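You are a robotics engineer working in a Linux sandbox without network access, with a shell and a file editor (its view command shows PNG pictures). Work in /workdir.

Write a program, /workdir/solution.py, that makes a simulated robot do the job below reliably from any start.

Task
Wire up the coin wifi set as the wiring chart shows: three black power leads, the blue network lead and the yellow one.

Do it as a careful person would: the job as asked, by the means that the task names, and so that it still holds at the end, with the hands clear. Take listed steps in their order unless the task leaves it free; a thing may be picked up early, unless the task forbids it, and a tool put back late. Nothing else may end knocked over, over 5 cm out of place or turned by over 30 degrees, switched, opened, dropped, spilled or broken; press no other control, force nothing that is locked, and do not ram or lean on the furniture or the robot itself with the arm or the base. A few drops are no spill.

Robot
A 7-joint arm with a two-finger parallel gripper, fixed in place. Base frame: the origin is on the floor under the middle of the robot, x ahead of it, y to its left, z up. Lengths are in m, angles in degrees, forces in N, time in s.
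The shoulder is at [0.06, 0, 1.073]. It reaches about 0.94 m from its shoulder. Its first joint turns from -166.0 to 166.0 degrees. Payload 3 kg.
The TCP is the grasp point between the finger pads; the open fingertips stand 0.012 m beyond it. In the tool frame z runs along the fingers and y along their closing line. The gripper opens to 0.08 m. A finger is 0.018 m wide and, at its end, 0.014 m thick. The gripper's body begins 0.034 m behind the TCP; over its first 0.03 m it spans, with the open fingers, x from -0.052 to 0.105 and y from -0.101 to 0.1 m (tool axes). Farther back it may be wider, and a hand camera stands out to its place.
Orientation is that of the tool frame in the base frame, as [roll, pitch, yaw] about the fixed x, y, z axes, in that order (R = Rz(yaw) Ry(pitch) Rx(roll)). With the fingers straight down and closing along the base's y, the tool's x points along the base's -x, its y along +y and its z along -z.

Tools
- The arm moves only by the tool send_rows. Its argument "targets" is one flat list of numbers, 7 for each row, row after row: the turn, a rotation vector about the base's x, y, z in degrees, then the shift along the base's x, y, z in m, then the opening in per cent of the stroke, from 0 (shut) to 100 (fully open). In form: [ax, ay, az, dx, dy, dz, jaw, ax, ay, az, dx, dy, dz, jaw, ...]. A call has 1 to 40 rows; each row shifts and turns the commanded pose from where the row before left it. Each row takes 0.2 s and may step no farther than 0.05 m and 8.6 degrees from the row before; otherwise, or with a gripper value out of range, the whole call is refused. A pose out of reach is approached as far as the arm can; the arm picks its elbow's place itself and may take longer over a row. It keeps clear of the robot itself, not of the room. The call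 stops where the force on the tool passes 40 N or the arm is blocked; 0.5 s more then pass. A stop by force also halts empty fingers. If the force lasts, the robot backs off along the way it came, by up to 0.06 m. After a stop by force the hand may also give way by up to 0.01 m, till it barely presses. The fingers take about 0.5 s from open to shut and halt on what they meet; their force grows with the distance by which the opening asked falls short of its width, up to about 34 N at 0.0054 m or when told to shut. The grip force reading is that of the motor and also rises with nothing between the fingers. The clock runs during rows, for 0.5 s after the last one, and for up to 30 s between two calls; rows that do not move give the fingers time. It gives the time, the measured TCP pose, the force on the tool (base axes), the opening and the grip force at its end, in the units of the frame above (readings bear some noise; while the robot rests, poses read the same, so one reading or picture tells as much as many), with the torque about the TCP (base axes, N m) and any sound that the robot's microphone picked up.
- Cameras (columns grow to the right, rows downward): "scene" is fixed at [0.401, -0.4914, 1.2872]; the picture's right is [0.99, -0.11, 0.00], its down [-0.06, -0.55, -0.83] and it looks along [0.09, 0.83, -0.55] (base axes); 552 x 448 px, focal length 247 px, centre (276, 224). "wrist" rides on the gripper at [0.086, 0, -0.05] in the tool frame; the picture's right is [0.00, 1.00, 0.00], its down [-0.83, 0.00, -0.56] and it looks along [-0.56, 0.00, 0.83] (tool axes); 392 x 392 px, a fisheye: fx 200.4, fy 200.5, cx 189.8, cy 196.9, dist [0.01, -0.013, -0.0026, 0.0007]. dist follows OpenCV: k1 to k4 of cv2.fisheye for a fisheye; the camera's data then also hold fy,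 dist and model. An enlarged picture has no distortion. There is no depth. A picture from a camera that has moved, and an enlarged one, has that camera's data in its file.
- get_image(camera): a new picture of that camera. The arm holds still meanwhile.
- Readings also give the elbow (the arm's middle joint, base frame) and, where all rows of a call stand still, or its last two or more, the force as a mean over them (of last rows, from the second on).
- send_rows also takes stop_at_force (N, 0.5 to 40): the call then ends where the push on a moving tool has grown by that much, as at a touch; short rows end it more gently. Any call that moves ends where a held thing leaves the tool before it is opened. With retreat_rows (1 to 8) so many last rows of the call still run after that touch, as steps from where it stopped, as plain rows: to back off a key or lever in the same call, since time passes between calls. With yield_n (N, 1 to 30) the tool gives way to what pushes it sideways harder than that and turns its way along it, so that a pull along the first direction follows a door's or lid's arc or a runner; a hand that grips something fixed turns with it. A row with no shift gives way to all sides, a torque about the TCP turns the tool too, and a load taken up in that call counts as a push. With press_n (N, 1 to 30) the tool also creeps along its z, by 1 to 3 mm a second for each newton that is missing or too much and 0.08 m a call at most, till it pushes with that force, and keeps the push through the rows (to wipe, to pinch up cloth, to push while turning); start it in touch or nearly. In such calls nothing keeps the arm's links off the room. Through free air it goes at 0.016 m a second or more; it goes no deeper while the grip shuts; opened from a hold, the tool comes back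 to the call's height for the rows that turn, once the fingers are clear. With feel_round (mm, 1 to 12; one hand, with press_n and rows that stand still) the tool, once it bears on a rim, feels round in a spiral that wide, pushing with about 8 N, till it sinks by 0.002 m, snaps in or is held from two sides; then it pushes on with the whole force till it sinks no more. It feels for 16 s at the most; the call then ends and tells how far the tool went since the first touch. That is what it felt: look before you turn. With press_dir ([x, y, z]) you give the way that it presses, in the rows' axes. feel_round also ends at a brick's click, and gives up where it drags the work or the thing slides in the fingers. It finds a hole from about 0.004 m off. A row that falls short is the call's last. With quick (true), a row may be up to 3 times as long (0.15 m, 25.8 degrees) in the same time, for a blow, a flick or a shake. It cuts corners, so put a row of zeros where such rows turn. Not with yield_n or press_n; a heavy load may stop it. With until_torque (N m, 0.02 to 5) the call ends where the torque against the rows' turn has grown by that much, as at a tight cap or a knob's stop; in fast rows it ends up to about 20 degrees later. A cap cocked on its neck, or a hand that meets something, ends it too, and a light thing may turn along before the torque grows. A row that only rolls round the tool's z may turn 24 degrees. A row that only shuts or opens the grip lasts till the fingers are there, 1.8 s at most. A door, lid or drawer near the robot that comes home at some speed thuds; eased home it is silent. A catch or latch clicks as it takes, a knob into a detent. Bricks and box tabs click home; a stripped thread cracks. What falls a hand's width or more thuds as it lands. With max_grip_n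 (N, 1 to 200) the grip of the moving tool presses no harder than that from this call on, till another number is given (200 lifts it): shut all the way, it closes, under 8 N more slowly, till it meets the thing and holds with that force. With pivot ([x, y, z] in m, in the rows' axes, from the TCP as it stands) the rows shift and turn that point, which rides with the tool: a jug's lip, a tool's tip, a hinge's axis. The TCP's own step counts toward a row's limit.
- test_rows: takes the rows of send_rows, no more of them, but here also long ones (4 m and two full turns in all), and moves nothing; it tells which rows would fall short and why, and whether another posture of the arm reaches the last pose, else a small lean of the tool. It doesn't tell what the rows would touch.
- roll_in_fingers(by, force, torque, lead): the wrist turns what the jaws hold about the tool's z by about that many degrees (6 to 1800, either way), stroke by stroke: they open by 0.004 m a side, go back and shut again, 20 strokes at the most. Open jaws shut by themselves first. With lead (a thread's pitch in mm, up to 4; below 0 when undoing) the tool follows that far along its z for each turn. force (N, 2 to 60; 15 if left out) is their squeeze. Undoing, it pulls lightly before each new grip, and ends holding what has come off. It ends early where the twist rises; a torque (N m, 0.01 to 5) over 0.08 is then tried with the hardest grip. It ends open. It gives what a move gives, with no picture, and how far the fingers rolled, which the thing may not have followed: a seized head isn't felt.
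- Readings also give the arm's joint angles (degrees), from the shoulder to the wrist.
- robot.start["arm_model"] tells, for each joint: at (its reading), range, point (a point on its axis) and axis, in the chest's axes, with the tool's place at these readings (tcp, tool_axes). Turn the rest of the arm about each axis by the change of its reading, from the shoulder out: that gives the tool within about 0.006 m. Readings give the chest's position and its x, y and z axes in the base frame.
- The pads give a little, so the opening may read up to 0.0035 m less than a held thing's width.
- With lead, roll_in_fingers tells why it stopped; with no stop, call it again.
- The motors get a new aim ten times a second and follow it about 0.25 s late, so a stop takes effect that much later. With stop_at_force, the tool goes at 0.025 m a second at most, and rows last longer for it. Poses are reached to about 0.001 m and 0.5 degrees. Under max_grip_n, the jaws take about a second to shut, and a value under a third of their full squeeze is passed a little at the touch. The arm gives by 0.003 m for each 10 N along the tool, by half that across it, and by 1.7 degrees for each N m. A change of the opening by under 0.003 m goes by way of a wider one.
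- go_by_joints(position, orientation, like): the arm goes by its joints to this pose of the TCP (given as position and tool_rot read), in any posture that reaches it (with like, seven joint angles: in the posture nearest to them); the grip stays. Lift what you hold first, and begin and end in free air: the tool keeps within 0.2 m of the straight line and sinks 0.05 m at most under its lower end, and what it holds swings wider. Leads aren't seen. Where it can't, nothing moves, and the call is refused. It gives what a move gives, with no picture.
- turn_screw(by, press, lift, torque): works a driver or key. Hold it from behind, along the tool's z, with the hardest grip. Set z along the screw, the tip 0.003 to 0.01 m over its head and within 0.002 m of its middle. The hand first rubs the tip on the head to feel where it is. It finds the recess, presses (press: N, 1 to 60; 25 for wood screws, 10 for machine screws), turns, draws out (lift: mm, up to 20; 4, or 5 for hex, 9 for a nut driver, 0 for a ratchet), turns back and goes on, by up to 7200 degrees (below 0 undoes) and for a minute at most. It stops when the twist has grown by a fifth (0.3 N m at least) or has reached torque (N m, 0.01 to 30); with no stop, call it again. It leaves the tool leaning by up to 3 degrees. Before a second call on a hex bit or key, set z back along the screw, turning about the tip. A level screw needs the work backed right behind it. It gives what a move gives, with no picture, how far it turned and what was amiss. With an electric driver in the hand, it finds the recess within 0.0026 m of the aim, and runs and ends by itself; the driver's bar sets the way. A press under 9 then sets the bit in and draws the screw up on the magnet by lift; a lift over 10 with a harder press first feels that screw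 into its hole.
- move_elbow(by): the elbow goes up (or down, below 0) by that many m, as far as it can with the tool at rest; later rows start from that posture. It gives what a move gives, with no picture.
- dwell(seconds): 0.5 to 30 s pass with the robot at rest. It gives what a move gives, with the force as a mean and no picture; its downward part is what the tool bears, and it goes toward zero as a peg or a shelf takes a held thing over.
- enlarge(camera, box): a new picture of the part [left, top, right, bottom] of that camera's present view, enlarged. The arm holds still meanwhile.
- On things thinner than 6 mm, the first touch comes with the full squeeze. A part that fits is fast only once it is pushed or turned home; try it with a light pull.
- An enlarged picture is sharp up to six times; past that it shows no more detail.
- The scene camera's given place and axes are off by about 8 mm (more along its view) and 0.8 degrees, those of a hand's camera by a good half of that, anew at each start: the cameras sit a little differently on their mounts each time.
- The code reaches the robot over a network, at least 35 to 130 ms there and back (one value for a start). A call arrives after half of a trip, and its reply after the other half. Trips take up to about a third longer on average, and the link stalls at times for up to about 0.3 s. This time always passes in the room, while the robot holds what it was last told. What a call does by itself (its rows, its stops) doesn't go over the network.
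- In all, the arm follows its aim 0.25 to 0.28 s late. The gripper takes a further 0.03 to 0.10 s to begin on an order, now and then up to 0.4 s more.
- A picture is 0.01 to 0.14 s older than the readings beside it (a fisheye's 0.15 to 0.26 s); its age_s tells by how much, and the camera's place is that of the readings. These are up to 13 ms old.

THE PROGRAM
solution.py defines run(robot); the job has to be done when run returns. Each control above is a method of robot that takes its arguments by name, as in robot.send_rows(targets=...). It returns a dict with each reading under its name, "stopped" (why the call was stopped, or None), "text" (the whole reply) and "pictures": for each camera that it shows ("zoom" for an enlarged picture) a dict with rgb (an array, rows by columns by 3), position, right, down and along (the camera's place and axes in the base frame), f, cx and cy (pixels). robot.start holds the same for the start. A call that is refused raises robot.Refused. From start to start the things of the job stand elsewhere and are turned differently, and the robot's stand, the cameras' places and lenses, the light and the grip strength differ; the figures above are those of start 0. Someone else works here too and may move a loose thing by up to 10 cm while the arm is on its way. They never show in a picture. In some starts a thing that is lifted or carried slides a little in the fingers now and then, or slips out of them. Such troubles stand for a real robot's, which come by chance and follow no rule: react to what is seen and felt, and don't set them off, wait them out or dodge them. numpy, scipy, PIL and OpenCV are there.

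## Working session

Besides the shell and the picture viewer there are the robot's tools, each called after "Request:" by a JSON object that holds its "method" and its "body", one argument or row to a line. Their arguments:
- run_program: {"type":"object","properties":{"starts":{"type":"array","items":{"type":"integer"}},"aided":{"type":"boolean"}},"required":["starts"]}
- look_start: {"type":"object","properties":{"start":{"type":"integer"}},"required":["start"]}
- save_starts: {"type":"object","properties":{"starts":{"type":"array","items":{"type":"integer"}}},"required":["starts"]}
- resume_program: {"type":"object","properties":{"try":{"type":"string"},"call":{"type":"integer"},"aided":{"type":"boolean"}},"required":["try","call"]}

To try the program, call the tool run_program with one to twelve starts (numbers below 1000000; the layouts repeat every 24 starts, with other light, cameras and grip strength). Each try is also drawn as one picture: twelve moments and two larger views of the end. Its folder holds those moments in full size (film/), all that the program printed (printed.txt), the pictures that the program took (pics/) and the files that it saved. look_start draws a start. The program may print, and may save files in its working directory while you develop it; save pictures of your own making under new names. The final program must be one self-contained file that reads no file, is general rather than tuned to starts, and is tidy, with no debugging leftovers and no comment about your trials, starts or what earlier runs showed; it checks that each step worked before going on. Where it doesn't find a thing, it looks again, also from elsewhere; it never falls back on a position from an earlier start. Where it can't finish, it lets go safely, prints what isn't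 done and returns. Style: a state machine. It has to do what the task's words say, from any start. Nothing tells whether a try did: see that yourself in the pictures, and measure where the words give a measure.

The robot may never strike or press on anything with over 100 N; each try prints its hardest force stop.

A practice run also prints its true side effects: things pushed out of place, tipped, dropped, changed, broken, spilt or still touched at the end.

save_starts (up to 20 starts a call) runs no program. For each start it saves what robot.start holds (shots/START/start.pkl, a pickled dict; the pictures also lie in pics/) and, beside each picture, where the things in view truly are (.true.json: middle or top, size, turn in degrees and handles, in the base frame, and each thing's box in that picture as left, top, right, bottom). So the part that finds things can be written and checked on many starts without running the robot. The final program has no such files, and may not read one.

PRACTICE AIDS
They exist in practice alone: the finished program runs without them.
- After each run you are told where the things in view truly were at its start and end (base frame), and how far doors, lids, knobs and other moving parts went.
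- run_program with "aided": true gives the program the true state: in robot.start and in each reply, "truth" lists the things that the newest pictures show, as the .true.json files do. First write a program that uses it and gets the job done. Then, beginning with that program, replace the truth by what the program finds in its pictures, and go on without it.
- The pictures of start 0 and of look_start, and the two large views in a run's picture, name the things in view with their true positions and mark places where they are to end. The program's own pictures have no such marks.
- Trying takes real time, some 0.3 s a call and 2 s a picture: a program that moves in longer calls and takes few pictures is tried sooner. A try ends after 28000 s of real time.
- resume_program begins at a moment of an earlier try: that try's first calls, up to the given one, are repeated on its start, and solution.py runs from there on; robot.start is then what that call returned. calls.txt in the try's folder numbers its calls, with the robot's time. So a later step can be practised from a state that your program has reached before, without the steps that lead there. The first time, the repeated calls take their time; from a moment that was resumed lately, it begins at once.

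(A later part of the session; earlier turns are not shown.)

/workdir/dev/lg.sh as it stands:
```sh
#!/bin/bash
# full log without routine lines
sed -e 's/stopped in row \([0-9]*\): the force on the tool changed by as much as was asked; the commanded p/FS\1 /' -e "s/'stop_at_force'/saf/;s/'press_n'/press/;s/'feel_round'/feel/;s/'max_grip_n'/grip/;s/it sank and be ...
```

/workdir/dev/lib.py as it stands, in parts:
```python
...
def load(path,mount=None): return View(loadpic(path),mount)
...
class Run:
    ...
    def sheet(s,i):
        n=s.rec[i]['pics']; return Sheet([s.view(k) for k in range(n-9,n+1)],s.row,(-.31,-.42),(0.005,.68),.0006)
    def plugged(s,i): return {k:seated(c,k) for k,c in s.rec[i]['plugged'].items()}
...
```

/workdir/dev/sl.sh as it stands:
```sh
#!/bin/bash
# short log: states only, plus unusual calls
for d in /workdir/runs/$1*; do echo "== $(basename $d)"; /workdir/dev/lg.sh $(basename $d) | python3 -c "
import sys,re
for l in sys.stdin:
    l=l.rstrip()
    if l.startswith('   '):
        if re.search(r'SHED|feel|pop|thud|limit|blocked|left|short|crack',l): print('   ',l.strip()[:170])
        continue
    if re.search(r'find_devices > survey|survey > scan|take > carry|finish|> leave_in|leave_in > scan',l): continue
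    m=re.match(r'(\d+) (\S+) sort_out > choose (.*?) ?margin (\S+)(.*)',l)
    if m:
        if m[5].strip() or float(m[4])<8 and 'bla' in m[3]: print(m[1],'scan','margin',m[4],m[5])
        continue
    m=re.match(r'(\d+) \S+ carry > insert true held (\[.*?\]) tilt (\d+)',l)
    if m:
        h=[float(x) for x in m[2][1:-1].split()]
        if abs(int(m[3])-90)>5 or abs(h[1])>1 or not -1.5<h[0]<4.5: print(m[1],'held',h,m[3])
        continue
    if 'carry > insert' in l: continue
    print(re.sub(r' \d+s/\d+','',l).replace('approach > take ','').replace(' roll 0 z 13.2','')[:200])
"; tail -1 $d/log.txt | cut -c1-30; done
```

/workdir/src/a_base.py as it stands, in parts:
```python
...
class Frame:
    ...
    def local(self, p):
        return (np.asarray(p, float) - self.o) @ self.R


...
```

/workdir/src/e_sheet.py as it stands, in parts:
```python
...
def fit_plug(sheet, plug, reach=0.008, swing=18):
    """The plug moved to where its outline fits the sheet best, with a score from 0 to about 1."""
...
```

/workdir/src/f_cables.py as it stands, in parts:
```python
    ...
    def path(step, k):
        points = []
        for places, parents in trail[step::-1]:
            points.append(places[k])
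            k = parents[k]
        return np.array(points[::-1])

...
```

```bash
cd /workdir && cat > dev/t56.py <<'E'
exec(open('/workdir/dev/lib.py').read())
ds=sorted(glob.glob('/workdir/shots/1???'))+sorted(glob.glob('/workdir/runs/035*'))
R=[]
for d in ds:
    a=np.array(Image.open(d+'/pics/000_wrist.png').convert('RGB')); s=np.array(Image.open(d+'/pics/000_scene.png').convert('RGB'))
    w=a[350:375,150:240].reshape(-1,3).mean(0); m=s.reshape(-1,3).mean(0)
    R.append((d[-7:],w[0]/w[1],w[2]/w[1],w[1],m[0]/m[1],m[2]/m[1],m[1]))
for c in range(1,7):
    S=sorted(R,key=lambda r:r[c]); print(c,[(r[0][-4:],round(r[c],2)) for r in S[:4]+S[-4:]])
E
python3 dev/t56.py
```

```text
1 [('1078', np.float64(0.91)), ('1025', np.float64(0.94)), ('1125', np.float64(0.95)), ('1065', np.float64(0.96)), ('1014', np.float64(1.12)), ('1096', np.float64(1.13)), ('1137', np.float64(1.13)), ('rt57', np.float64(2.18))]
2 [('rt57', np.float64(0.55)), ('1048', np.float64(0.78)), ('1137', np.float64(0.79)), ('rt51', np.float64(0.79)), ('1053', np.float64(0.98)), ('1042', np.float64(0.98)), ('1080', np.float64(1.02)), ('1078', np.float64(1.08))]
3 [('1032', np.float64(73.87)), ('1072', np.float64(74.06)), ('1103', np.float64(81.06)), ('1050', np.float64(83.78)), ('1006', np.float64(151.68)), ('1128', np.float64(152.12)), ('1030', np.float64(154.61)), ('1095', np.float64(161.87))]
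4 [('1096', np.float64(0.86)), ('1065', np.float64(0.93)), ('1022', np.float64(0.95)), ('1125', np.float64(0.96)), ('1116', np.float64(1.12)), ('1073', np.float64(1.12)), ('1072', np.float64(1.13)), ('1138', np.float64(1.21))]
5 [('1138', np.float64(0.8)), ('1073', np.float64(0.81)), ('1072', np.float64(0.82)), ('1029', np.float64(0.83)), ('1080', np.float64(0.98)), ('1084', np.float64(0.98)), ('1065', np.float64(0.98)), ('1096', np.float64(0.98))]
6 [('1120', np.float64(93.01)), ('1113', np.float64(96.53)), ('1104', np.float64(97.18)), ('1046', np.float64(97.51)), ('1124', np.float64(140.58)), ('1077', np.float64(141.08)), ('rt48', np.float64(144.7)), ('1090', np.float64(151.2))]
```

```bash
cd /workdir && dev/sl.sh 035_start56; python3 dev/t18.py 035_start56 2>&1 | tail -3; cat dev/t18.py
```

```text
== 035_start56
56 pinch > shift bla(-172,-10,122|0.72) s 18 at [-148.6  -49.4] gap 0.0036
62 shift > scan to bla(-210,-40,131|-0.18) at [-181.8  -71.7]
79 bla(-46,230,-97|0.73) -> modem 9 V cost 2.8  roll 8 z 16.8
    100 send {press: 18, feel: 4} [-13.1 450.8  42.4] F [-0.1 -0.2  0.6] 0.0002 stopped in row 10: the held thing left the tool; the commanded pose is now the measured on
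100 insert > withdraw
104 leave_in > check_socket
114 check_socket > try_hold
132 scan margin 22.2  RAISED [([-17.3, 449.0, 22.5], 97)]
136 approach > choose bla(-86,234,-96|0.45) -> hub 9 V cost 3.8  roll 4 z 16.4
136 choose > unplug
145 unplug > hoist
151 hoist > carry landing bla(-130,60,-89|-3.24)
158 held [0.2, -0.2, -9.5] 97
    160 send {press: 18, feel: 4} [-12.6 448.2  37.3] F [-1.  -0.7  0.2] 0.0108 stopped in row 10: sank  snap
182 pinch > choose bla(-138,123,-78|0.67) s 318 at [-202.3  458.5] gap 0.0138
186 pinch > choose bla(-138,123,-78|0.67) s 339 at [-211.1  477.6] gap 0.0138
186 choose > unplug
    196 send {} [-48.9 450.1  32.4] F [-0.  -0.1  0.2] 0.0113  pop
196 unplug > hoist
202 hoist > carry landing bla(-130,50,-89|-3.65)
209 held [4.5, -0.1, -5.3] 86
228 scan margin 23.1  RAISED [([-140.3, 144.0, 9.5], 99)]
232 pinch > choose bla(-141,146,-91|0.56) s 168 at [-140.5  337.6] gap 0.0134
241 pinch > shift bla(-141,146,-91|0.56) s 189 at [-144.4  358.2] gap 0.0035
249 shift > scan to bla(-240,140,-94|-0.46) at [-231.   203.9]
    251 dwel {'seconds': 0.5} [-94.  119.7 367.6] F [0.2 0.4 0. ] 0.0802  thud
273 pinch > shift bla(-93,131,128|0.62) s 261 at [-85.3 234.2] gap 0.0036
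280 shift > scan to bla(-130,60,-94|-3.00) at [-115.3  252.8]
304 pinch > shift bla(-105,164,154|0.53) s 249 at [-100.7  246.5] gap 0.0038
312 shift > scan to bla(-130,60,-93|-2.75) at [-134.3  253.8]
325 scan margin 6.6  RAISED [([-18.3, 447.0, 26.5], 88)]
330 bla(-174,122,178|0.49) -> hub 9 V cost 0.2  roll 0 z 13.6
    SHED [-175.1  122.4  120.5] [171.6   0.3   0.1]
352 held [-2.0, -0.1, -7.9] 86
372 scan margin 6.4  RAISED [([-18.3, 447.0, 25.5], 89)]
376 bla(-161,89,-112|0.73) -> hub 5 V cost 0.0  roll 0 z 13.6
414 scan margin 11.0  RAISED [([-18.3, 447.0, 25.5], 89)]
418 bla(-207,109,-118|0.73) -> timer 5 V cost 0.3  roll 0 z 13.6
453 scan margin 16.3  RAISED [([-18.3, 447.0, 25.5], 89)]
457 bla(-150,3,121|0.68) -> aerial 24 V cost 0.0  roll 0 z 13.6
494 scan margin 16.3  RAISED [([-18.3, 447.0, 25.5], 89)]
498 bla(-225,-49,126|0.64) -> hub 24 V cost 0.0  roll 0 z 13.6
536 scan margin 16.3  RAISED [([-18.3, 447.0, 25.5], 89)]
540 blu(-153,236,-76|0.89) -> modem LAN cost 0.0  roll 0 z 13.6
558 held [4.7, 0.4, -7.8] 90
577 scan margin 16.3  RAISED [([-18.3, 447.0, 24.5], 94)]
581 blu(-193,227,-75|0.89) -> timer NET IN cost 0.0  roll 0 z 13.6
598 held [4.6, -0.1, -8.7] 90
617 scan margin 16.3  RAISED [([-18.3, 447.0, 24.5], 94)]
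621 yel(-57,98,93|0.98) -> timer NET OUT cost 3.6  roll -4 z 18.3
    SHED [-100.5   96.   120.5] [92.8 -0.   0.3]
636 take > hoist gap 0.0142 held [  2.2   0.  -12.5]
643 hoist > carry landing yel(-130,-310,-88|-1.22)
669 scan margin 16.3  RAISED [([-18.3, 447.0, 24.5], 94)]
673 yel(-114,-258,-95|0.85) -> aerial LAN cost 0.0  roll 0 z 13.6
    SHED [-113.8 -255.5  119.5] [-95.6  -0.1   0.1]
694 held [5.2, -0.3, -8.3] 90
713 scan margin 16.3  RAISED [([-18.3, 447.0, 24.5], 94)]
713 990s/956 finish > None 
exec(open('/workdir/dev/lib.py').read())
r=Run(sys.argv[1]); ims=[]; a=sys.argv[2:]
calls=[x['call'] for x in r.rec]
if not a: a=calls
elif '-' in a[0]: lo,hi=map(int,a[0].split('-')); a=[c for c in calls if lo<=c<=hi]
for c in a:
    i=calls.index(int(c)); im=r.photo(i,.001 if len(a)<7 else .0015).copy(); cv2.putText(im,str(c),(5,20),0,.6,(255,0,0),2); ims.append(im)
save(tile(ims,1 if len(ims)<3 else 2 if len(ims)<7 else 3))
```

View /workdir/v/a.png

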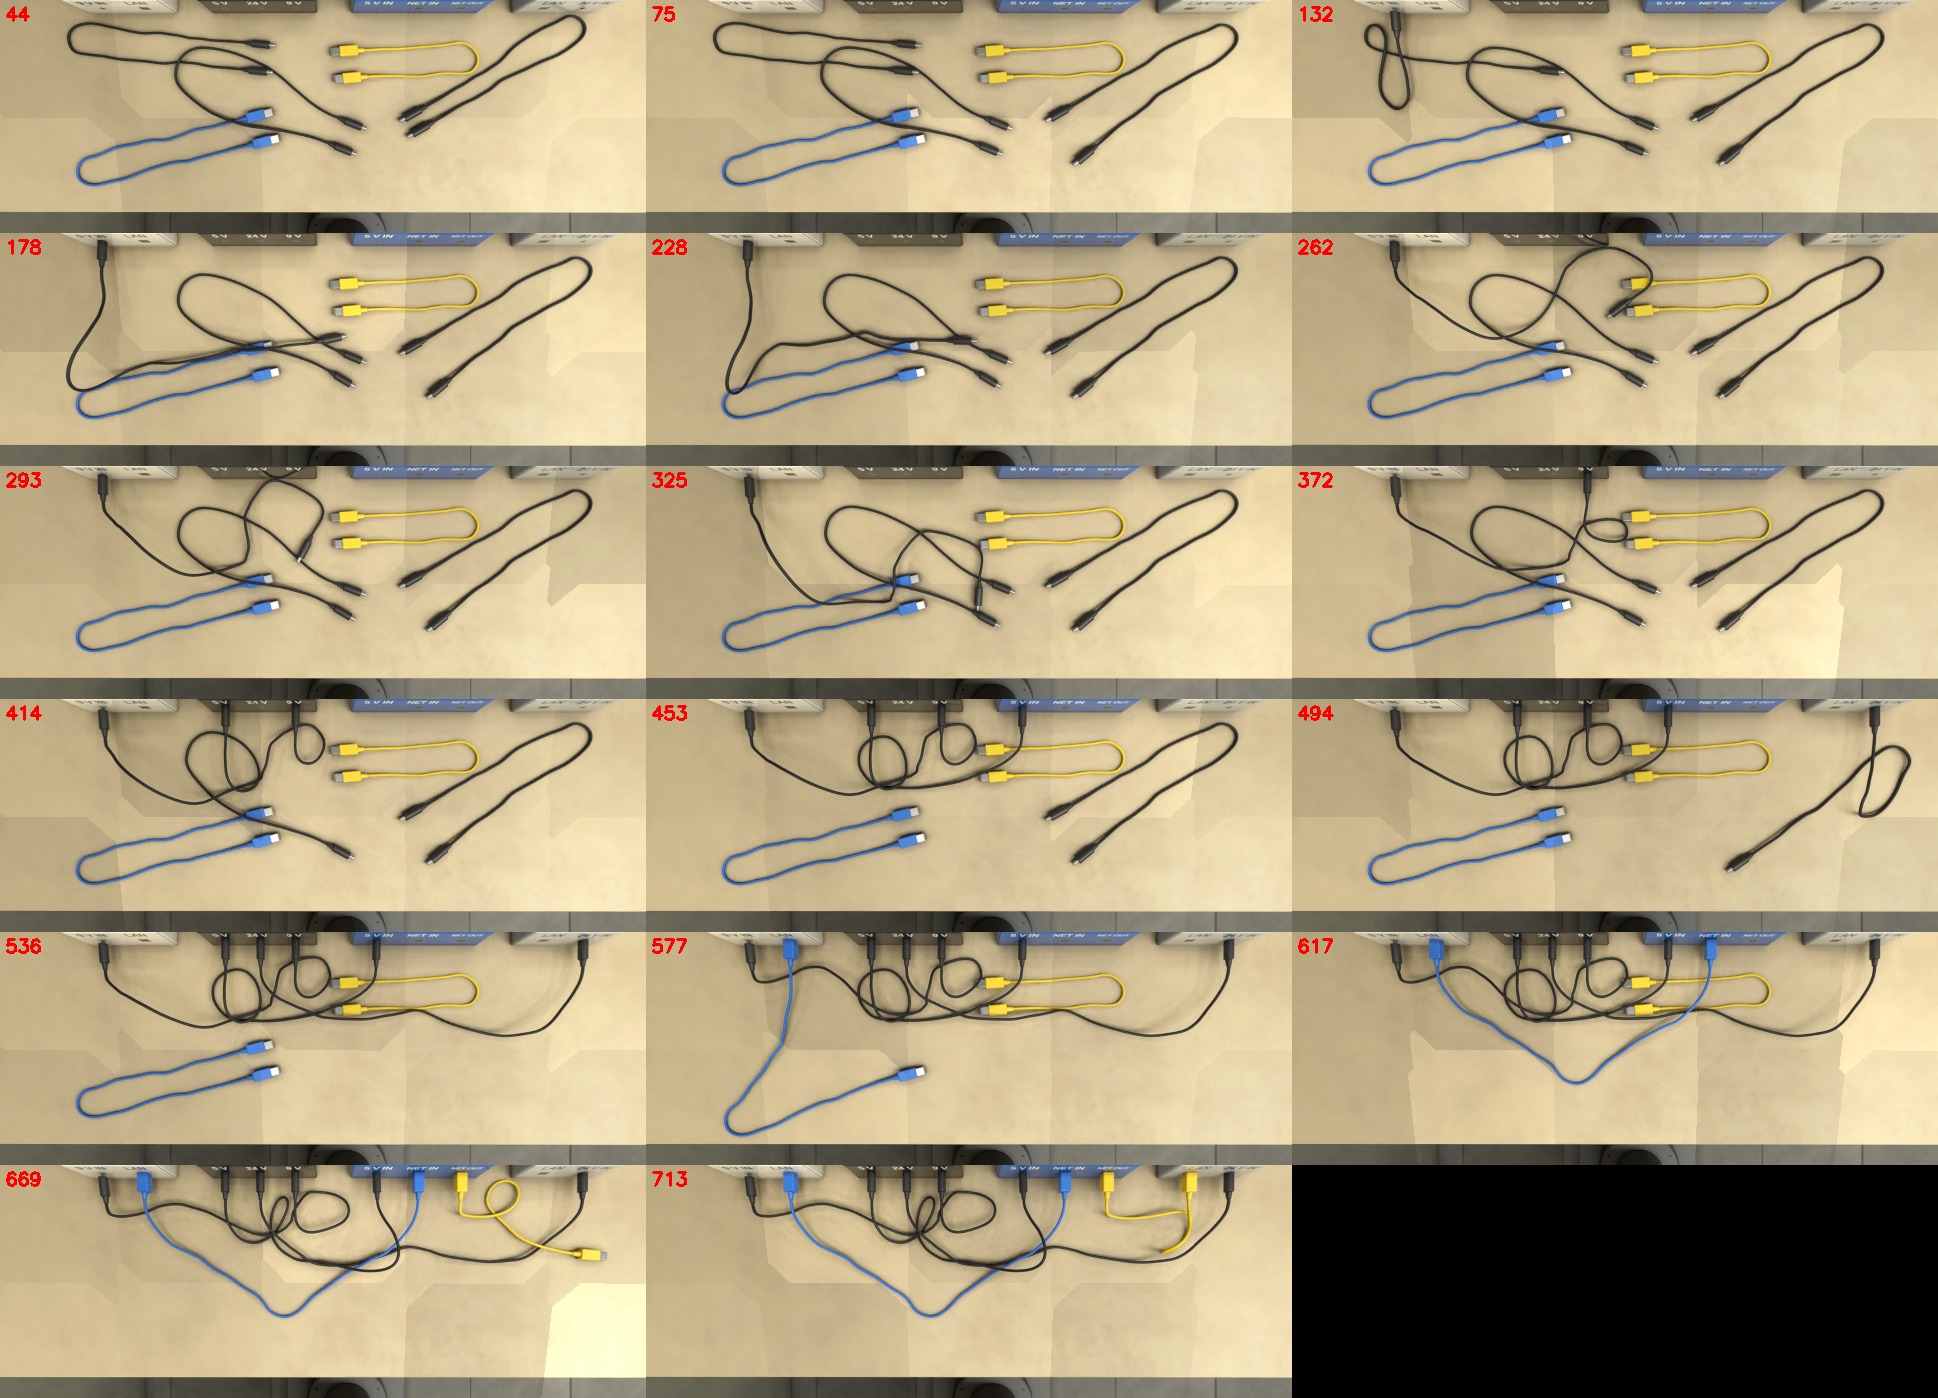

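```bash
cd /workdir && sed -n '/^79 /,/^330 /p' runs/035_start56/log.txt | cut -c1-220; python3 - <<'E'
exec(open('/workdir/dev/lib.py').read())
r=Run('035_start56')
for x in r.rec:
    T=[t for t in x['truth'] if 'plug' in t['name']]
    t=min(T,key=lambda t:np.linalg.norm(r.row.local(t['centre'])-[-.013,.45,.025])); print(x['call'],(r.row.local(t['centre'])*1000).round(1),t['tilt'],t.get('turn'),t.keys() if x is r.rec[0] else '')
E
```

```text
79 79s/89 approach > take bla(-46,230,-97|0.73) -> modem 9 V cost 2.8  roll 8 z 16.8
       85 send {'stop_at_force': 3} [-47.4 228.9  18.5] F [-0.9  0.7  0.4] 0.0205 stopped in row 13: the force on the tool changed by as much as was asked; the commanded po 
       87 send {'max_grip_n': 8} [-47.5 228.7  18.7] F [-0.8 -0.2  0.3] 0.0107  
       88 send {'max_grip_n': 200} [-47.6 228.7  18.6] F [ 0.2 -0.   0.2] 0.0105  
89 92s/96 take > carry gap 0.0105 held [ -1.5   0.  -12.7]
98 102s/109 carry > insert true held [  0.4  -0.3 -12.7] tilt 90 pic 44 j [39.5, 41.8, -2.8, 103.6, 3.2, 34.7, 34.9]
       99 send {'stop_at_force': 16} [-17.6 449.4  37.2] F [-0.7 -1.3 -1. ] 0.01 stopped in row 15: the force on the tool changed by as much as was asked; the commanded po 
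       100 send {'press_n': 18, 'feel_round': 4} [-13.1 450.8  42.4] F [-0.1 -0.2  0.6] 0.0002 stopped in row 10: the held thing left the tool; the commanded pose is now the measured on 
100 111s/116 insert > withdraw 
101 113s/118 withdraw > leave_in 
       102 send {'max_grip_n': 200} [-50.7 451.   42.5] F [-0.6  0.3  0.4] 0.0203  
       104 send {'max_grip_n': 200} [-50.4 451.   74.6] F [ 0.2 -0.1  0.4] 0.0798  
104 117s/119 leave_in > check_socket 
       110 send {'stop_at_force': 3} [-16.9 450.5  32.6] F [-0.1  0.4  0.1] 0.0231  
       111 send {'stop_at_force': 3} [-17.4 449.6  31.5] F [-0.5  0.5  0.3] 0.0231  
       112 send {'max_grip_n': 8} [-17.4 449.1  31.6] F [ 3.  -0.8 -0.6] 0.011  
       113 send {'max_grip_n': 200} [-17.4 449.2  31.6] F [ 2.1 -2.  -0.6] 0.0108  
       114 send {'stop_at_force': 14} [-16.5 449.1  31.6] F [ 0.6 -0.5  0.7] 0.0108 stopped in row 7: the force on the tool changed by as much as was asked; the commanded pos 
114 130s/124 check_socket > try_hold 
       115 send {'press_n': 3} [-16.6 449.   31.6] F [ 3.9 -0.7  0.1] 0.0108  
       116 send {'stop_at_force': 14} [-16.5 449.1  31.7] F [ 0.6 -0.2  1.4] 0.0108 stopped in row 7: the force on the tool changed by as much as was asked; the commanded pos 
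116 133s/126 try_hold > leave_in 
       117 send {'max_grip_n': 200} [-16.5 450.   31.7] F [ 0.4 -0.3 -0.4] 0.0199  
       119 send {'max_grip_n': 200} [-16.3 449.7  74.7] F [ 0.2 -0.4 -0.6] 0.0796  
119 137s/127 leave_in > scan 
132 141s/139 sort_out > choose bla(-164,92,-113|0.73) bla(-202,107,-113|0.72) bla(-149,2,122|0.69) bla(-212,-36,132|0.68) bla(-86,234,-96|0.45) blu(-192,227,-75|0.87) blu(-153,237,-75|0.85) yel(-56,98,93|0.99) yel(-96,93
132 141s/139 make_way > approach bla(-86,234,-96|0.45) -> hub 9 V cost 3.8  roll 4 z 16.4
136 151s/143 approach > choose bla(-86,234,-96|0.45) -> hub 9 V cost 3.8  roll 4 z 16.4
136 151s/144 choose > unplug 
       141 send {'stop_at_force': 3} [-17.1 449.7  31.2] F [ 0.4  0.6 -0.4] 0.0219  
       142 send {'stop_at_force': 3} [-18.  450.4  32.5] F [-0.  -0.6  0.1] 0.0219  
       143 send {'max_grip_n': 8} [-18.4 449.6  32. ] F [-1.6 -3.1 -0.3] 0.0114  
       144 send {'max_grip_n': 200} [-18.3 449.3  32. ] F [-0.8 -4.   0. ] 0.0107  
145 168s/152 unplug > hoist 
       147 send {'stop_at_force': 5} [-170.   300.1  614.9] F [ 0.1 -0.1 -1.2] 0.0107  
151 208s/204 hoist > carry landing bla(-130,60,-89|-3.24)
158 217s/216 carry > insert true held [ 0.2 -0.2 -9.5] tilt 97 pic 59 j [25.4, 42.7, 12.0, 104.1, -14.1, 34.9, 45.7]
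       159 send {'stop_at_force': 16} [-17.4 449.2  32.6] F [-1.2 -2.8  0.9] 0.0107 stopped in row 18: the force on the tool changed by as much as was asked; the commanded po 
       160 send {'press_n': 18, 'feel_round': 4} [-12.6 448.2  37.3] F [-1.  -0.7  0.2] 0.0108 stopped in row 10: it sank and bears again, or is held from two sides; the commanded pose  snap
160 232s/229 insert > try_hold 
       161 send {'press_n': 3} [-12.7 448.2  37.3] F [ 2.6 -0.1  0.5] 0.0108  
       162 send {'stop_at_force': 14} [-12.6 448.3  37.3] F [-1.2  0.5  0.3] 0.0108 stopped in row 8: the force on the tool changed by as much as was asked; the commanded pos 
162 235s/231 try_hold > leave_in 
       163 send {'max_grip_n': 200} [-12.6 448.3  37.3] F [0.  0.2 1.2] 0.0196  
       165 send {'max_grip_n': 200} [-12.  448.8  75.1] F [ 0.2  1.5 -0.1] 0.0802  
165 239s/233 leave_in > scan 
178 244s/245 sort_out > choose bla(-198,107,-122|0.75) bla(-165,92,-114|0.73) bla(-212,-36,132|0.69) bla(-149,2,122|0.68) bla(-138,123,-78|0.67) blu(-192,227,-76|0.82) blu(-154,237,-75|0.56) yel(-56,98,93|0.99) yel(-96,9
182 257s/250 pinch > choose bla(-138,123,-78|0.67) s 318 at [-202.3  458.5] gap 0.0138
186 260s/253 pinch > choose bla(-138,123,-78|0.67) s 339 at [-211.1  477.6] gap 0.0138
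186 260s/255 choose > unplug 
       192 send {'stop_at_force': 3} [-18.2 450.6  32.1] F [-1.  -0.5  0.1] 0.0219  
       193 send {'stop_at_force': 3} [-17.4 450.   32.6] F [-0.2 -1.   0.2] 0.0219  
       194 send {'max_grip_n': 8} [-17.4 449.3  32. ] F [-1.8 -1.7 -0.2] 0.0117  
       195 send {'max_grip_n': 200} [-17.4 449.4  32. ] F [-2.  -3.2 -0.4] 0.0113  
       196 send {} [-48.9 450.1  32.4] F [-0.  -0.1  0.2] 0.0113  pop
196 278s/264 unplug > hoist 
       198 send {'stop_at_force': 5} [-169.9  300.1  615.8] F [-0.5 -0.1 -0.5] 0.0113  
202 319s/308 hoist > carry landing bla(-130,50,-89|-3.65)
209 328s/319 carry > insert true held [ 4.5 -0.1 -5.3] tilt 86 pic 76 j [31.4, 42.0, 5.7, 104.5, -6.3, 33.9, 40.8]
       210 send {'stop_at_force': 16} [-17.  449.1  31.3] F [-0.8 -2.1  0. ] 0.0112 stopped in row 18: the force on the tool changed by as much as was asked; the commanded po snap
210 332s/323 insert > try_hold 
       211 send {'press_n': 3} [-17.  449.1  31.3] F [ 4.9 -3.6 -2.3] 0.0108  
       212 send {'stop_at_force': 14} [-17.  449.1  31.4] F [-0.9 -1.5  0.3] 0.0109 stopped in row 7: the force on the tool changed by as much as was asked; the commanded pos 
212 336s/325 try_hold > leave_in 
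       213 send {'max_grip_n': 200} [-16.4 450.   32.4] F [ 0.6  0.5 -0.3] 0.0199  
       215 send {'max_grip_n': 200} [-17.  449.6  75. ] F [ 0.2 -0.   0.1] 0.0799  
215 340s/327 leave_in > scan 
228 344s/339 sort_out > choose bla(-198,108,-122|0.75) bla(-165,92,-114|0.72) bla(-149,2,122|0.68) bla(-212,-36,132|0.67) bla(-141,146,-91|0.56) blu(-192,228,-76|0.87) blu(-153,237,-75|0.67) yel(-56,98,93|0.97) yel(-96,9
232 356s/343 pinch > choose bla(-141,146,-91|0.56) s 168 at [-140.5  337.6] gap 0.0134
       239 send {'stop_at_force': 3} [-146.   358.7   13. ] F [0.8 0.2 0. ] 0.0134  
       240 send {'stop_at_force': 3} [-143.7  358.3   13.2] F [-0.1  0.4 -0.1] 0.0134  
       241 send {'max_grip_n': 200} [-143.8  358.3   13.2] F [-0.2  0.4  0.8] 0.0035  
241 366s/351 pinch > shift bla(-141,146,-91|0.56) s 189 at [-144.4  358.2] gap 0.0035
       242 send {'stop_at_force': 5} [-151.4  392.7   48. ] F [ 0.8  0.2 -0.8] 0.0035  
       243 send {'stop_at_force': 5} [-154.8  383.1  232.1] F [ 0.3  0.4 -0.8] 0.0035  
       244 send {'stop_at_force': 5} [-230.2  204.3  232.1] F [ 1.6  3.4 -2.7] 0.0036 stopped in row 20: the force on the tool changed by as much as was asked; the commanded po 
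       245 send {'stop_at_force': 4} [-231.2  203.7   40.2] F [ 0.4  0.4 -0.3] 0.0036  
       246 send {'stop_at_force': 4} [-231.   203.6   21.2] F [-0.4 -0.4  0.2] 0.0036  
       247 send {'max_grip_n': 200} [-231.   203.6   21.3] F [-0.4  0.2  0. ] 0.0152  
       249 send {'max_grip_n': 200} [-231.   203.9   74.3] F [-0.5  0.1  0.3] 0.0802  
249 399s/385 shift > scan to bla(-240,140,-94|-0.46) at [-231.   203.9]
       251 dwel {'seconds': 0.5} [-94.  119.7 367.6] F [0.2 0.4 0. ] 0.0802  thud
262 404s/397 sort_out > choose bla(-198,107,-122|0.75) bla(-164,92,-114|0.72) bla(-149,2,122|0.69) bla(-211,-36,132|0.69) bla(-93,131,128|0.62) blu(-192,228,-76|0.87) blu(-153,237,-75|0.67) yel(-96,93,95|0.94) yel(-56,99
       272 send {'stop_at_force': 3} [-85.6 234.2  13.2] F [-0.1 -0.6 -0.3] 0.0143  
       273 send {'max_grip_n': 200} [-85.9 234.5  13.1] F [-0.9 -0.7  1. ] 0.0036  
273 421s/407 pinch > shift bla(-93,131,128|0.62) s 261 at [-85.3 234.2] gap 0.0036
       274 send {'stop_at_force': 5} [-115.8  253.2   47.6] F [-0.2  0.6 -0.2] 0.0036  
       275 send {'stop_at_force': 5} [-115.7  254.4  246.1] F [ 1.8  2.4 -2.9] 0.0037 stopped in row 20: the force on the tool changed by as much as was asked; the commanded po 
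       276 send {'stop_at_force': 4} [-116.2  253.2   50. ] F [ 0.1 -0.4 -0.7] 0.0034  
       277 send {'stop_at_force': 4} [-116.2  253.2   20.8] F [ 0.5  0.8 -0.3] 0.0034  
       278 send {'max_grip_n': 200} [-116.5  253.4   21.1] F [-0.  -0.1 -0.1] 0.0156  
       280 send {'max_grip_n': 200} [-115.3  252.8   74.6] F [-0.6  0.9 -0.1] 0.0801  
280 447s/431 shift > scan to bla(-130,60,-94|-3.00) at [-115.3  252.8]
293 451s/440 sort_out > choose bla(-198,107,-122|0.76) bla(-164,93,-112|0.73) bla(-149,2,122|0.70) bla(-211,-36,132|0.66) bla(-105,164,154|0.53) blu(-192,227,-76|0.87) blu(-153,237,-75|0.67) yel(-96,93,92|1.02) yel(-56,9
       303 send {'stop_at_force': 3} [-100.4  246.6   13.1] F [-0.1  0.4 -0.6] 0.0141  
       304 send {'max_grip_n': 200} [-100.4  246.6   13.1] F [-0.1  0.3  0.1] 0.0038  
304 468s/448 pinch > shift bla(-105,164,154|0.53) s 249 at [-100.7  246.5] gap 0.0038
       305 send {'stop_at_force': 5} [-135.1  254.3   48.7] F [-0.4  0.8 -0.2] 0.0038  
       306 send {'stop_at_force': 5} [-134.4  254.2  245.3] F [ 0.9  3.6 -3.6] 0.0039  
       307 send {'stop_at_force': 5} [-134.   255.6  256. ] F [ 2.6  2.5 -4. ] 0.0038 stopped in row 3: the force on the tool changed by as much as was asked; the commanded pos 
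       308 send {'stop_at_force': 4} [-134.9  253.5   61.4] F [-0.1 -0.2  0.1] 0.0037  
       309 send {'stop_at_force': 4} [-134.7  253.8   23.9] F [ 0.2 -0.5  0.1] 0.0037 stopped in row 4: the force on the tool changed by as much as was asked; the commanded pos 
       310 send {'max_grip_n': 200} [-134.8  253.8   23.9] F [-1.   0.3  0.7] 0.0157  
       312 send {'max_grip_n': 200} [-134.3  253.8   75.3] F [0.3 0.5 0.6] 0.08  
312 495s/481 shift > scan to bla(-130,60,-93|-2.75) at [-134.3  253.8]
325 499s/497 sort_out > choose bla(-161,88,-113|0.73) bla(-149,2,122|0.70) bla(-212,-36,132|0.68) bla(-208,110,-120|0.64) bla(-173,122,178|0.49) blu(-193,227,-75|0.87) blu(-153,237,-76|0.55) yel(-56,98,93|0.99) yel(-96,9
325 499s/497 make_way > approach bla(-173,122,178|0.49) -> hub 9 V cost 0.2  roll 0 z 13.6
330 512s/502 approach > take bla(-174,122,178|0.49) -> hub 9 V cost 0.2  roll 0 z 13.6
44 [-46.3 229.    5.5] 90 None dict_keys(['name', 'centre', 'size', 'yaw', 'tilt', 'foot_top_z'])
75 [-46.3 229.    5.5] 90 None 
132 [-17.3 449.   22.5] 97 None 
178 [-13.3 448.   26.5] 86 None 
228 [-13.3 449.   26.5] 88 None 
262 [-14.3 448.   25.5] 89 None 
293 [-15.3 448.   26.5] 88 None 
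325 [-18.3 447.   26.5] 88 None 
372 [-18.3 447.   25.5] 89 None 
414 [-18.3 447.   25.5] 89 None 
453 [-18.3 447.   25.5] 89 None 
494 [-18.3 447.   25.5] 89 None 
536 [-18.3 447.   25.5] 89 None 
577 [-18.3 447.   24.5] 94 None 
617 [-18.3 447.   24.5] 94 None 
669 [-18.3 447.   24.5] 94 None 
713 [-18.3 447.   24.5] 94 None 
```

```bash
cd /workdir && cat > dev/t57.py <<'E'
exec(open('/workdir/dev/lib.py').read())
out=[]
for d in sys.argv[2:]:
    if not os.path.exists(d+'/rec.pkl'): continue
    r=Run(os.path.basename(d)); n=len(r.rec)
    for i in (range(n) if '56' in d else (n//2,n-3,n-1)):
        x=r.rec[i]
        if not x['plugged']: continue
        sh=r.sheet(i); T=[t for t in x['truth'] if 'plug' in t['name']]
        for s,p in r.plugged(i).items():
            t=min(T,key=lambda t:np.linalg.norm(r.row.local(t['centre'])-p.p)); f=fit_plug(sh,p,.006,6)
            out.append((os.path.basename(d),i,x['call'],s,(r.row.local(t['centre'])-p.p)*1000,(f.p-p.p)*1000,f.score))
pickle.dump(out,open(sys.argv[1],'wb'))
E
(python3 dev/t57.py /tmp/a1.pkl runs/035_start4* runs/035_start5[0-5] & python3 dev/t57.py /tmp/a2.pkl runs/035_start5[6-9] runs/032_start2[4-7]; wait); python3 - <<'E'
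import pickle,numpy as np,itertools
O=pickle.load(open('/tmp/a1.pkl','rb'))+pickle.load(open('/tmp/a2.pkl','rb'))
for s in sorted({o[3] for o in O}):
    E=np.array([o[5][0]-o[4][0] for o in O if o[3]==s and abs(o[4][0])<7]); print(s,len(E),E.mean().round(1),E.std().round(1),np.percentile(E,[0,5,50,95,100]).round(1))
for k,g in itertools.groupby(O,key=lambda o:o[:3]):
    print(k[0][-7:],k[2],' '.join(f"{o[3][0]}{o[3].split()[-2][-2:] if o[3][-1]=='V' else o[3][-3:]}:{o[4][0]:.0f}/{o[5][0]:.1f}" for o in sorted(g,key=lambda o:o[3])))
E
```

```text
aerial 24 V 48 0.0 0.9 [-2.1 -1.6  0.   1.4  1.6]
aerial LAN 15 -2.3 1.1 [-4.2 -3.9 -2.5 -0.6 -0.5]
hub 24 V 41 -2.6 2.1 [-8.9 -8.6 -1.8 -1.1 -0.8]
hub 5 V 50 -2.5 0.8 [-4.1 -3.8 -2.3 -1.3 -1.2]
hub 9 V 49 -2.5 1.6 [-7.9 -5.6 -1.9 -1.1 -0.7]
modem 9 V 57 -0.9 0.7 [-2.9 -2.1 -0.9 -0.   0.3]
modem LAN 32 -2.3 0.7 [-3.5 -3.1 -2.4 -1.1 -0.8]
timer 5 V 49 -1.3 0.7 [-2.9 -2.6 -1.3 -0.3  0. ]
timer NET IN 31 -2.1 0.8 [-3.3 -3.3 -2.4 -0.7 -0.3]
timer NET OUT 20 -2.9 0.8 [-4.1 -3.9 -3.  -1.7 -1.4]
start48 275 a24:1/-0.3 h5:2/-2.3 h9:1/-1.7 m9:1/-1.2 t5:1/-1.5
start48 429 a24:1/-0.5 h24:1/-2.2 h5:2/-2.6 h9:1/-2.3 m9:1/-1.2 mLAN:3/-0.5 t5:1/-1.4 t IN:3/-0.5
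start48 512 a24:1/-0.4 aLAN:3/-1.5 h24:1/-1.9 h5:2/-2.4 h9:1/-1.7 m9:1/-1.1 mLAN:3/-0.3 t5:1/-1.2 t IN:3/-0.5 tOUT:3/-1.3
start49 365 a24:-0/0.3 h24:-0/-1.3 h5:-0/-1.7 h9:-0/-1.5 m9:-0/-0.5 t5:-0/-2.0
start49 575 a24:-0/0.2 h24:0/-1.5 h5:-0/-2.2 h9:0/-1.6 m9:-0/-0.8 mLAN:1/-0.8 t5:-0/-1.7 t IN:-2/-3.7 tOUT:2/-1.3
start49 679 a24:-0/0.2 aLAN:2/-0.5 h24:0/-1.9 h5:-0/-2.3 h9:0/-1.5 m9:-0/-0.7 mLAN:1/-1.1 t5:-0/-1.7 t IN:-1/-3.3 tOUT:1/-0.8
start50 251 a24:0/-0.9 h24:1/-4.1 h5:0/-3.4 m9:0/-1.2 t5:0/-2.0
start50 376 a24:0/-0.4 h24:1/-8.2 h5:0/-3.0 h9:1/-1.9 m9:0/-1.0 mLAN:2/-0.1 t5:0/-1.7 t IN:2/-0.2
start50 465 a24:0/-0.6 aLAN:2/-1.1 h24:1/-8.1 h5:0/-2.7 h9:1/-1.9 m9:0/-0.3 mLAN:2/0.0 t5:0/-1.9 t IN:2/-0.4 tOUT:2/-1.4
start51 279 a24:1/0.8 h24:1/-1.5 h5:1/-2.6 h9:1/-2.1 m9:1/-0.7 t5:1/-1.0
start51 446 a24:1/0.8 h24:1/-1.0 h5:1/-2.2 h9:1/-1.7 m9:1/-0.7 mLAN:3/-0.1 t5:1/-0.9 t IN:3/0.2
start51 533 a24:1/1.0 aLAN:2/0.2 h24:1/-1.1 h5:1/-2.4 h9:1/-1.5 m9:1/-0.7 mLAN:3/-0.1 t5:1/-0.8 t IN:3/0.3 tOUT:3/-0.2
start52 331 a24:-1/-0.2 h24:-0/-2.0 h5:-1/-2.7 h9:-0/-2.4 m9:-1/-0.9 t5:-1/-1.7
start52 465 a24:-1/-0.7 h24:-0/-2.4 h5:-1/-3.2 h9:-0/-2.9 m9:-1/-1.3 mLAN:1/-0.4 t5:-1/-2.0 t IN:0/-0.4
start52 558 a24:-1/-0.3 aLAN:1/-0.3 h24:-0/-2.2 h5:-1/-3.1 h9:-0/-2.1 m9:-1/-1.4 mLAN:1/-0.3 t5:-1/-1.7 t IN:0/0.0 tOUT:1/-0.7
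start53 294 a24:-0/0.4 h5:-0/-1.4 h9:1/-1.0 m9:0/-0.4 t5:-0/-0.7
start53 437 a24:-0/0.7 h24:-0/-1.6 h5:-0/-1.4 h9:1/-0.8 m9:0/-0.2 mLAN:2/-0.7 t5:-0/-0.9 t IN:2/-0.2
start53 527 a24:-0/0.6 aLAN:2/-0.7 h24:-0/-1.7 h5:-0/-1.8 h9:1/-1.2 m9:0/-0.2 mLAN:2/-0.3 t5:-0/-0.9 t IN:2/-0.5 tOUT:2/-1.0
start54 338 a24:-1/0.1 h24:-1/-2.3 h5:-1/-3.0 h9:-1/-2.5 m9:-1/-1.9 t5:-1/-2.2
start54 503 a24:-1/0.1 h24:-0/-2.3 h5:-1/-3.1 h9:-1/-2.8 m9:-1/-2.3 mLAN:1/-0.7 t5:-1/-2.1 t IN:1/-0.1
start54 590 a24:-1/0.0 aLAN:1/-0.2 h24:-0/-2.1 h5:-1/-2.9 h9:-1/-2.5 m9:-1/-2.0 mLAN:1/-0.7 t5:-1/-1.8 t IN:1/0.2 tOUT:1/-0.6
start55 287 a24:2/-0.5 h5:1/-2.6 h9:1/-2.2 m9:2/-1.2 t5:1/-1.7
start55 420 a24:1/-0.1 h24:1/-2.1 h5:1/-2.6 h9:1/-1.8 m9:1/-1.1 mLAN:2/-0.2 t5:0/-1.6 t IN:2/-0.8
start55 512 a24:1/-0.6 aLAN:3/-0.6 h24:1/-2.2 h5:1/-2.5 h9:1/-2.0 m9:1/-1.3 mLAN:2/-0.3 t5:0/-2.2 t IN:2/-0.9 tOUT:2/-1.6
start56 132 m9:-4/-5.7
start56 178 m9:0/-0.3
start56 228 m9:0/-0.5
start56 262 m9:-1/-1.5
start56 293 m9:-2/-2.2
start56 325 m9:-5/-5.4
start56 372 h9:0/-0.5 m9:-5/-5.4
start56 414 h5:0/-2.9 h9:0/-5.0 m9:-5/-5.4
start56 453 h5:0/-2.6 h9:0/-5.2 m9:-5/-5.4 t5:0/-1.2
start56 494 a24:0/0.2 h5:0/-2.7 h9:0/-5.4 m9:-5/-5.4 t5:0/-1.0
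start56 536 a24:0/0.2 h24:0/-1.4 h5:0/-3.0 h9:0/-5.5 m9:-5/-5.4 t5:0/-1.1
start56 577 a24:0/0.0 h24:0/-1.6 h5:0/-3.0 h9:0/-7.6 m9:-5/-6.0 mLAN:2/-0.2 t5:0/-1.3
start56 617 a24:0/0.3 h24:0/-1.3 h5:0/-3.3 h9:0/-7.8 m9:-5/-6.1 mLAN:2/-0.5 t5:0/-0.8 t IN:2/-0.6
start56 669 a24:0/0.2 h24:0/-1.4 h5:0/-2.2 h9:0/-1.6 m9:-5/-6.2 mLAN:2/-0.5 t5:-1/-0.9 t IN:2/-0.3 tOUT:2/-1.0
start56 713 a24:0/0.5 aLAN:2/-0.6 h24:0/-1.4 h5:0/-2.1 h9:0/-1.6 m9:-5/-6.1 mLAN:2/-0.2 t5:-1/-0.8 t IN:2/-0.3 tOUT:2/-1.0
start58 347 a24:1/0.1 h5:0/-2.1 h9:1/-1.2 m9:0/-1.2 t5:0/-1.1
start58 586 a24:0/0.1 h24:0/-2.0 h5:0/-2.1 h9:1/-1.1 m9:0/-0.5 mLAN:2/-0.5 t5:1/-0.9 t IN:2/0.0 tOUT:3/-0.7
start58 677 a24:0/0.2 aLAN:2/-0.3 h24:0/-1.8 h5:0/-2.0 h9:1/-0.9 m9:0/-0.6 mLAN:2/-0.3 t5:1/-0.4 t IN:2/0.6 tOUT:3/-0.9
start59 287 a24:1/0.5 h24:1/-1.2 h5:1/-2.5 h9:1/-1.5 m9:0/-1.7 t5:1/-0.4
start59 447 a24:1/0.4 h24:1/-1.7 h5:1/-3.1 h9:1/-1.7 m9:0/-1.7 mLAN:2/-0.7 t5:1/-1.0 t IN:3/-0.2
start59 537 a24:1/0.8 aLAN:2/0.1 h24:1/-1.0 h5:1/-2.4 h9:1/-1.2 m9:0/-1.3 mLAN:2/-0.3 t5:1/-0.6 t IN:3/0.2 tOUT:3/-0.3
start24 315 a24:-1/-0.3 h24:-0/-2.5 h5:-1/-2.3 h9:-0/-2.1 m9:-1/-0.8 t5:-1/-1.4
start24 513 a24:-1/-0.1 h24:-0/-2.4 h5:-1/-2.4 h9:-0/-1.8 m9:-1/-1.1 mLAN:1/-0.5 t5:-0/-1.2 t IN:1/-0.2 tOUT:1/-1.3
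start24 583 a24:-1/-0.1 aLAN:1/0.4 h24:-0/-1.9 h5:-1/-2.2 h9:-0/-1.9 m9:-1/-0.7 mLAN:1/0.1 t5:-0/-1.7 t IN:1/0.3 tOUT:1/-0.8
start25 316 a24:-1/-1.0 h5:-1/-2.7 h9:-1/-2.3 m9:-1/-2.1 t5:-1/-2.4
start25 533 a24:-0/-0.8 h24:-1/-1.7 h5:-1/-2.9 h9:-1/-2.3 m9:-1/-1.8 mLAN:1/-0.2 t5:-1/-2.3 t IN:-2/-3.4 tOUT:1/-1.9
start25 615 a24:-0/-1.3 aLAN:1/-1.4 h24:-1/-2.3 h5:-1/-3.2 h9:-1/-2.5 m9:-1/-2.3 mLAN:1/-1.0 t5:-1/-2.5 t IN:-2/-4.0 tOUT:1/-2.2
start26 255 a24:0/-0.3 h24:1/-2.9 h5:0/-1.9 m9:0/-0.6 t5:0/-1.1
start26 379 a24:0/-0.4 h24:1/-7.7 h5:0/-2.3 h9:1/-2.0 m9:0/-1.0 mLAN:2/-0.5 t5:0/-1.5 t IN:2/-0.3
start26 469 a24:0/-0.3 aLAN:2/-1.4 h24:1/-7.6 h5:0/-2.5 h9:1/-1.9 m9:0/-0.7 mLAN:2/-0.4 t5:0/-1.2 t IN:2/-0.5 tOUT:2/-1.3
start27 315 a24:-0/0.6 h5:-1/-2.6 h9:-1/-1.8 m9:-1/-0.9 t5:-1/-0.8
start27 492 a24:-0/0.2 h24:-1/-2.0 h5:-1/-2.8 h9:-1/-2.0 m9:-1/-1.2 mLAN:1/-0.2 t5:-1/-1.4 t IN:2/0.0
start27 579 a24:-0/0.6 aLAN:1/0.2 h24:-1/-1.7 h5:-1/-2.5 h9:-1/-1.5 m9:-1/-0.8 mLAN:1/-0.0 t5:-1/-1.0 t IN:2/0.2 tOUT:2/-0.6
```

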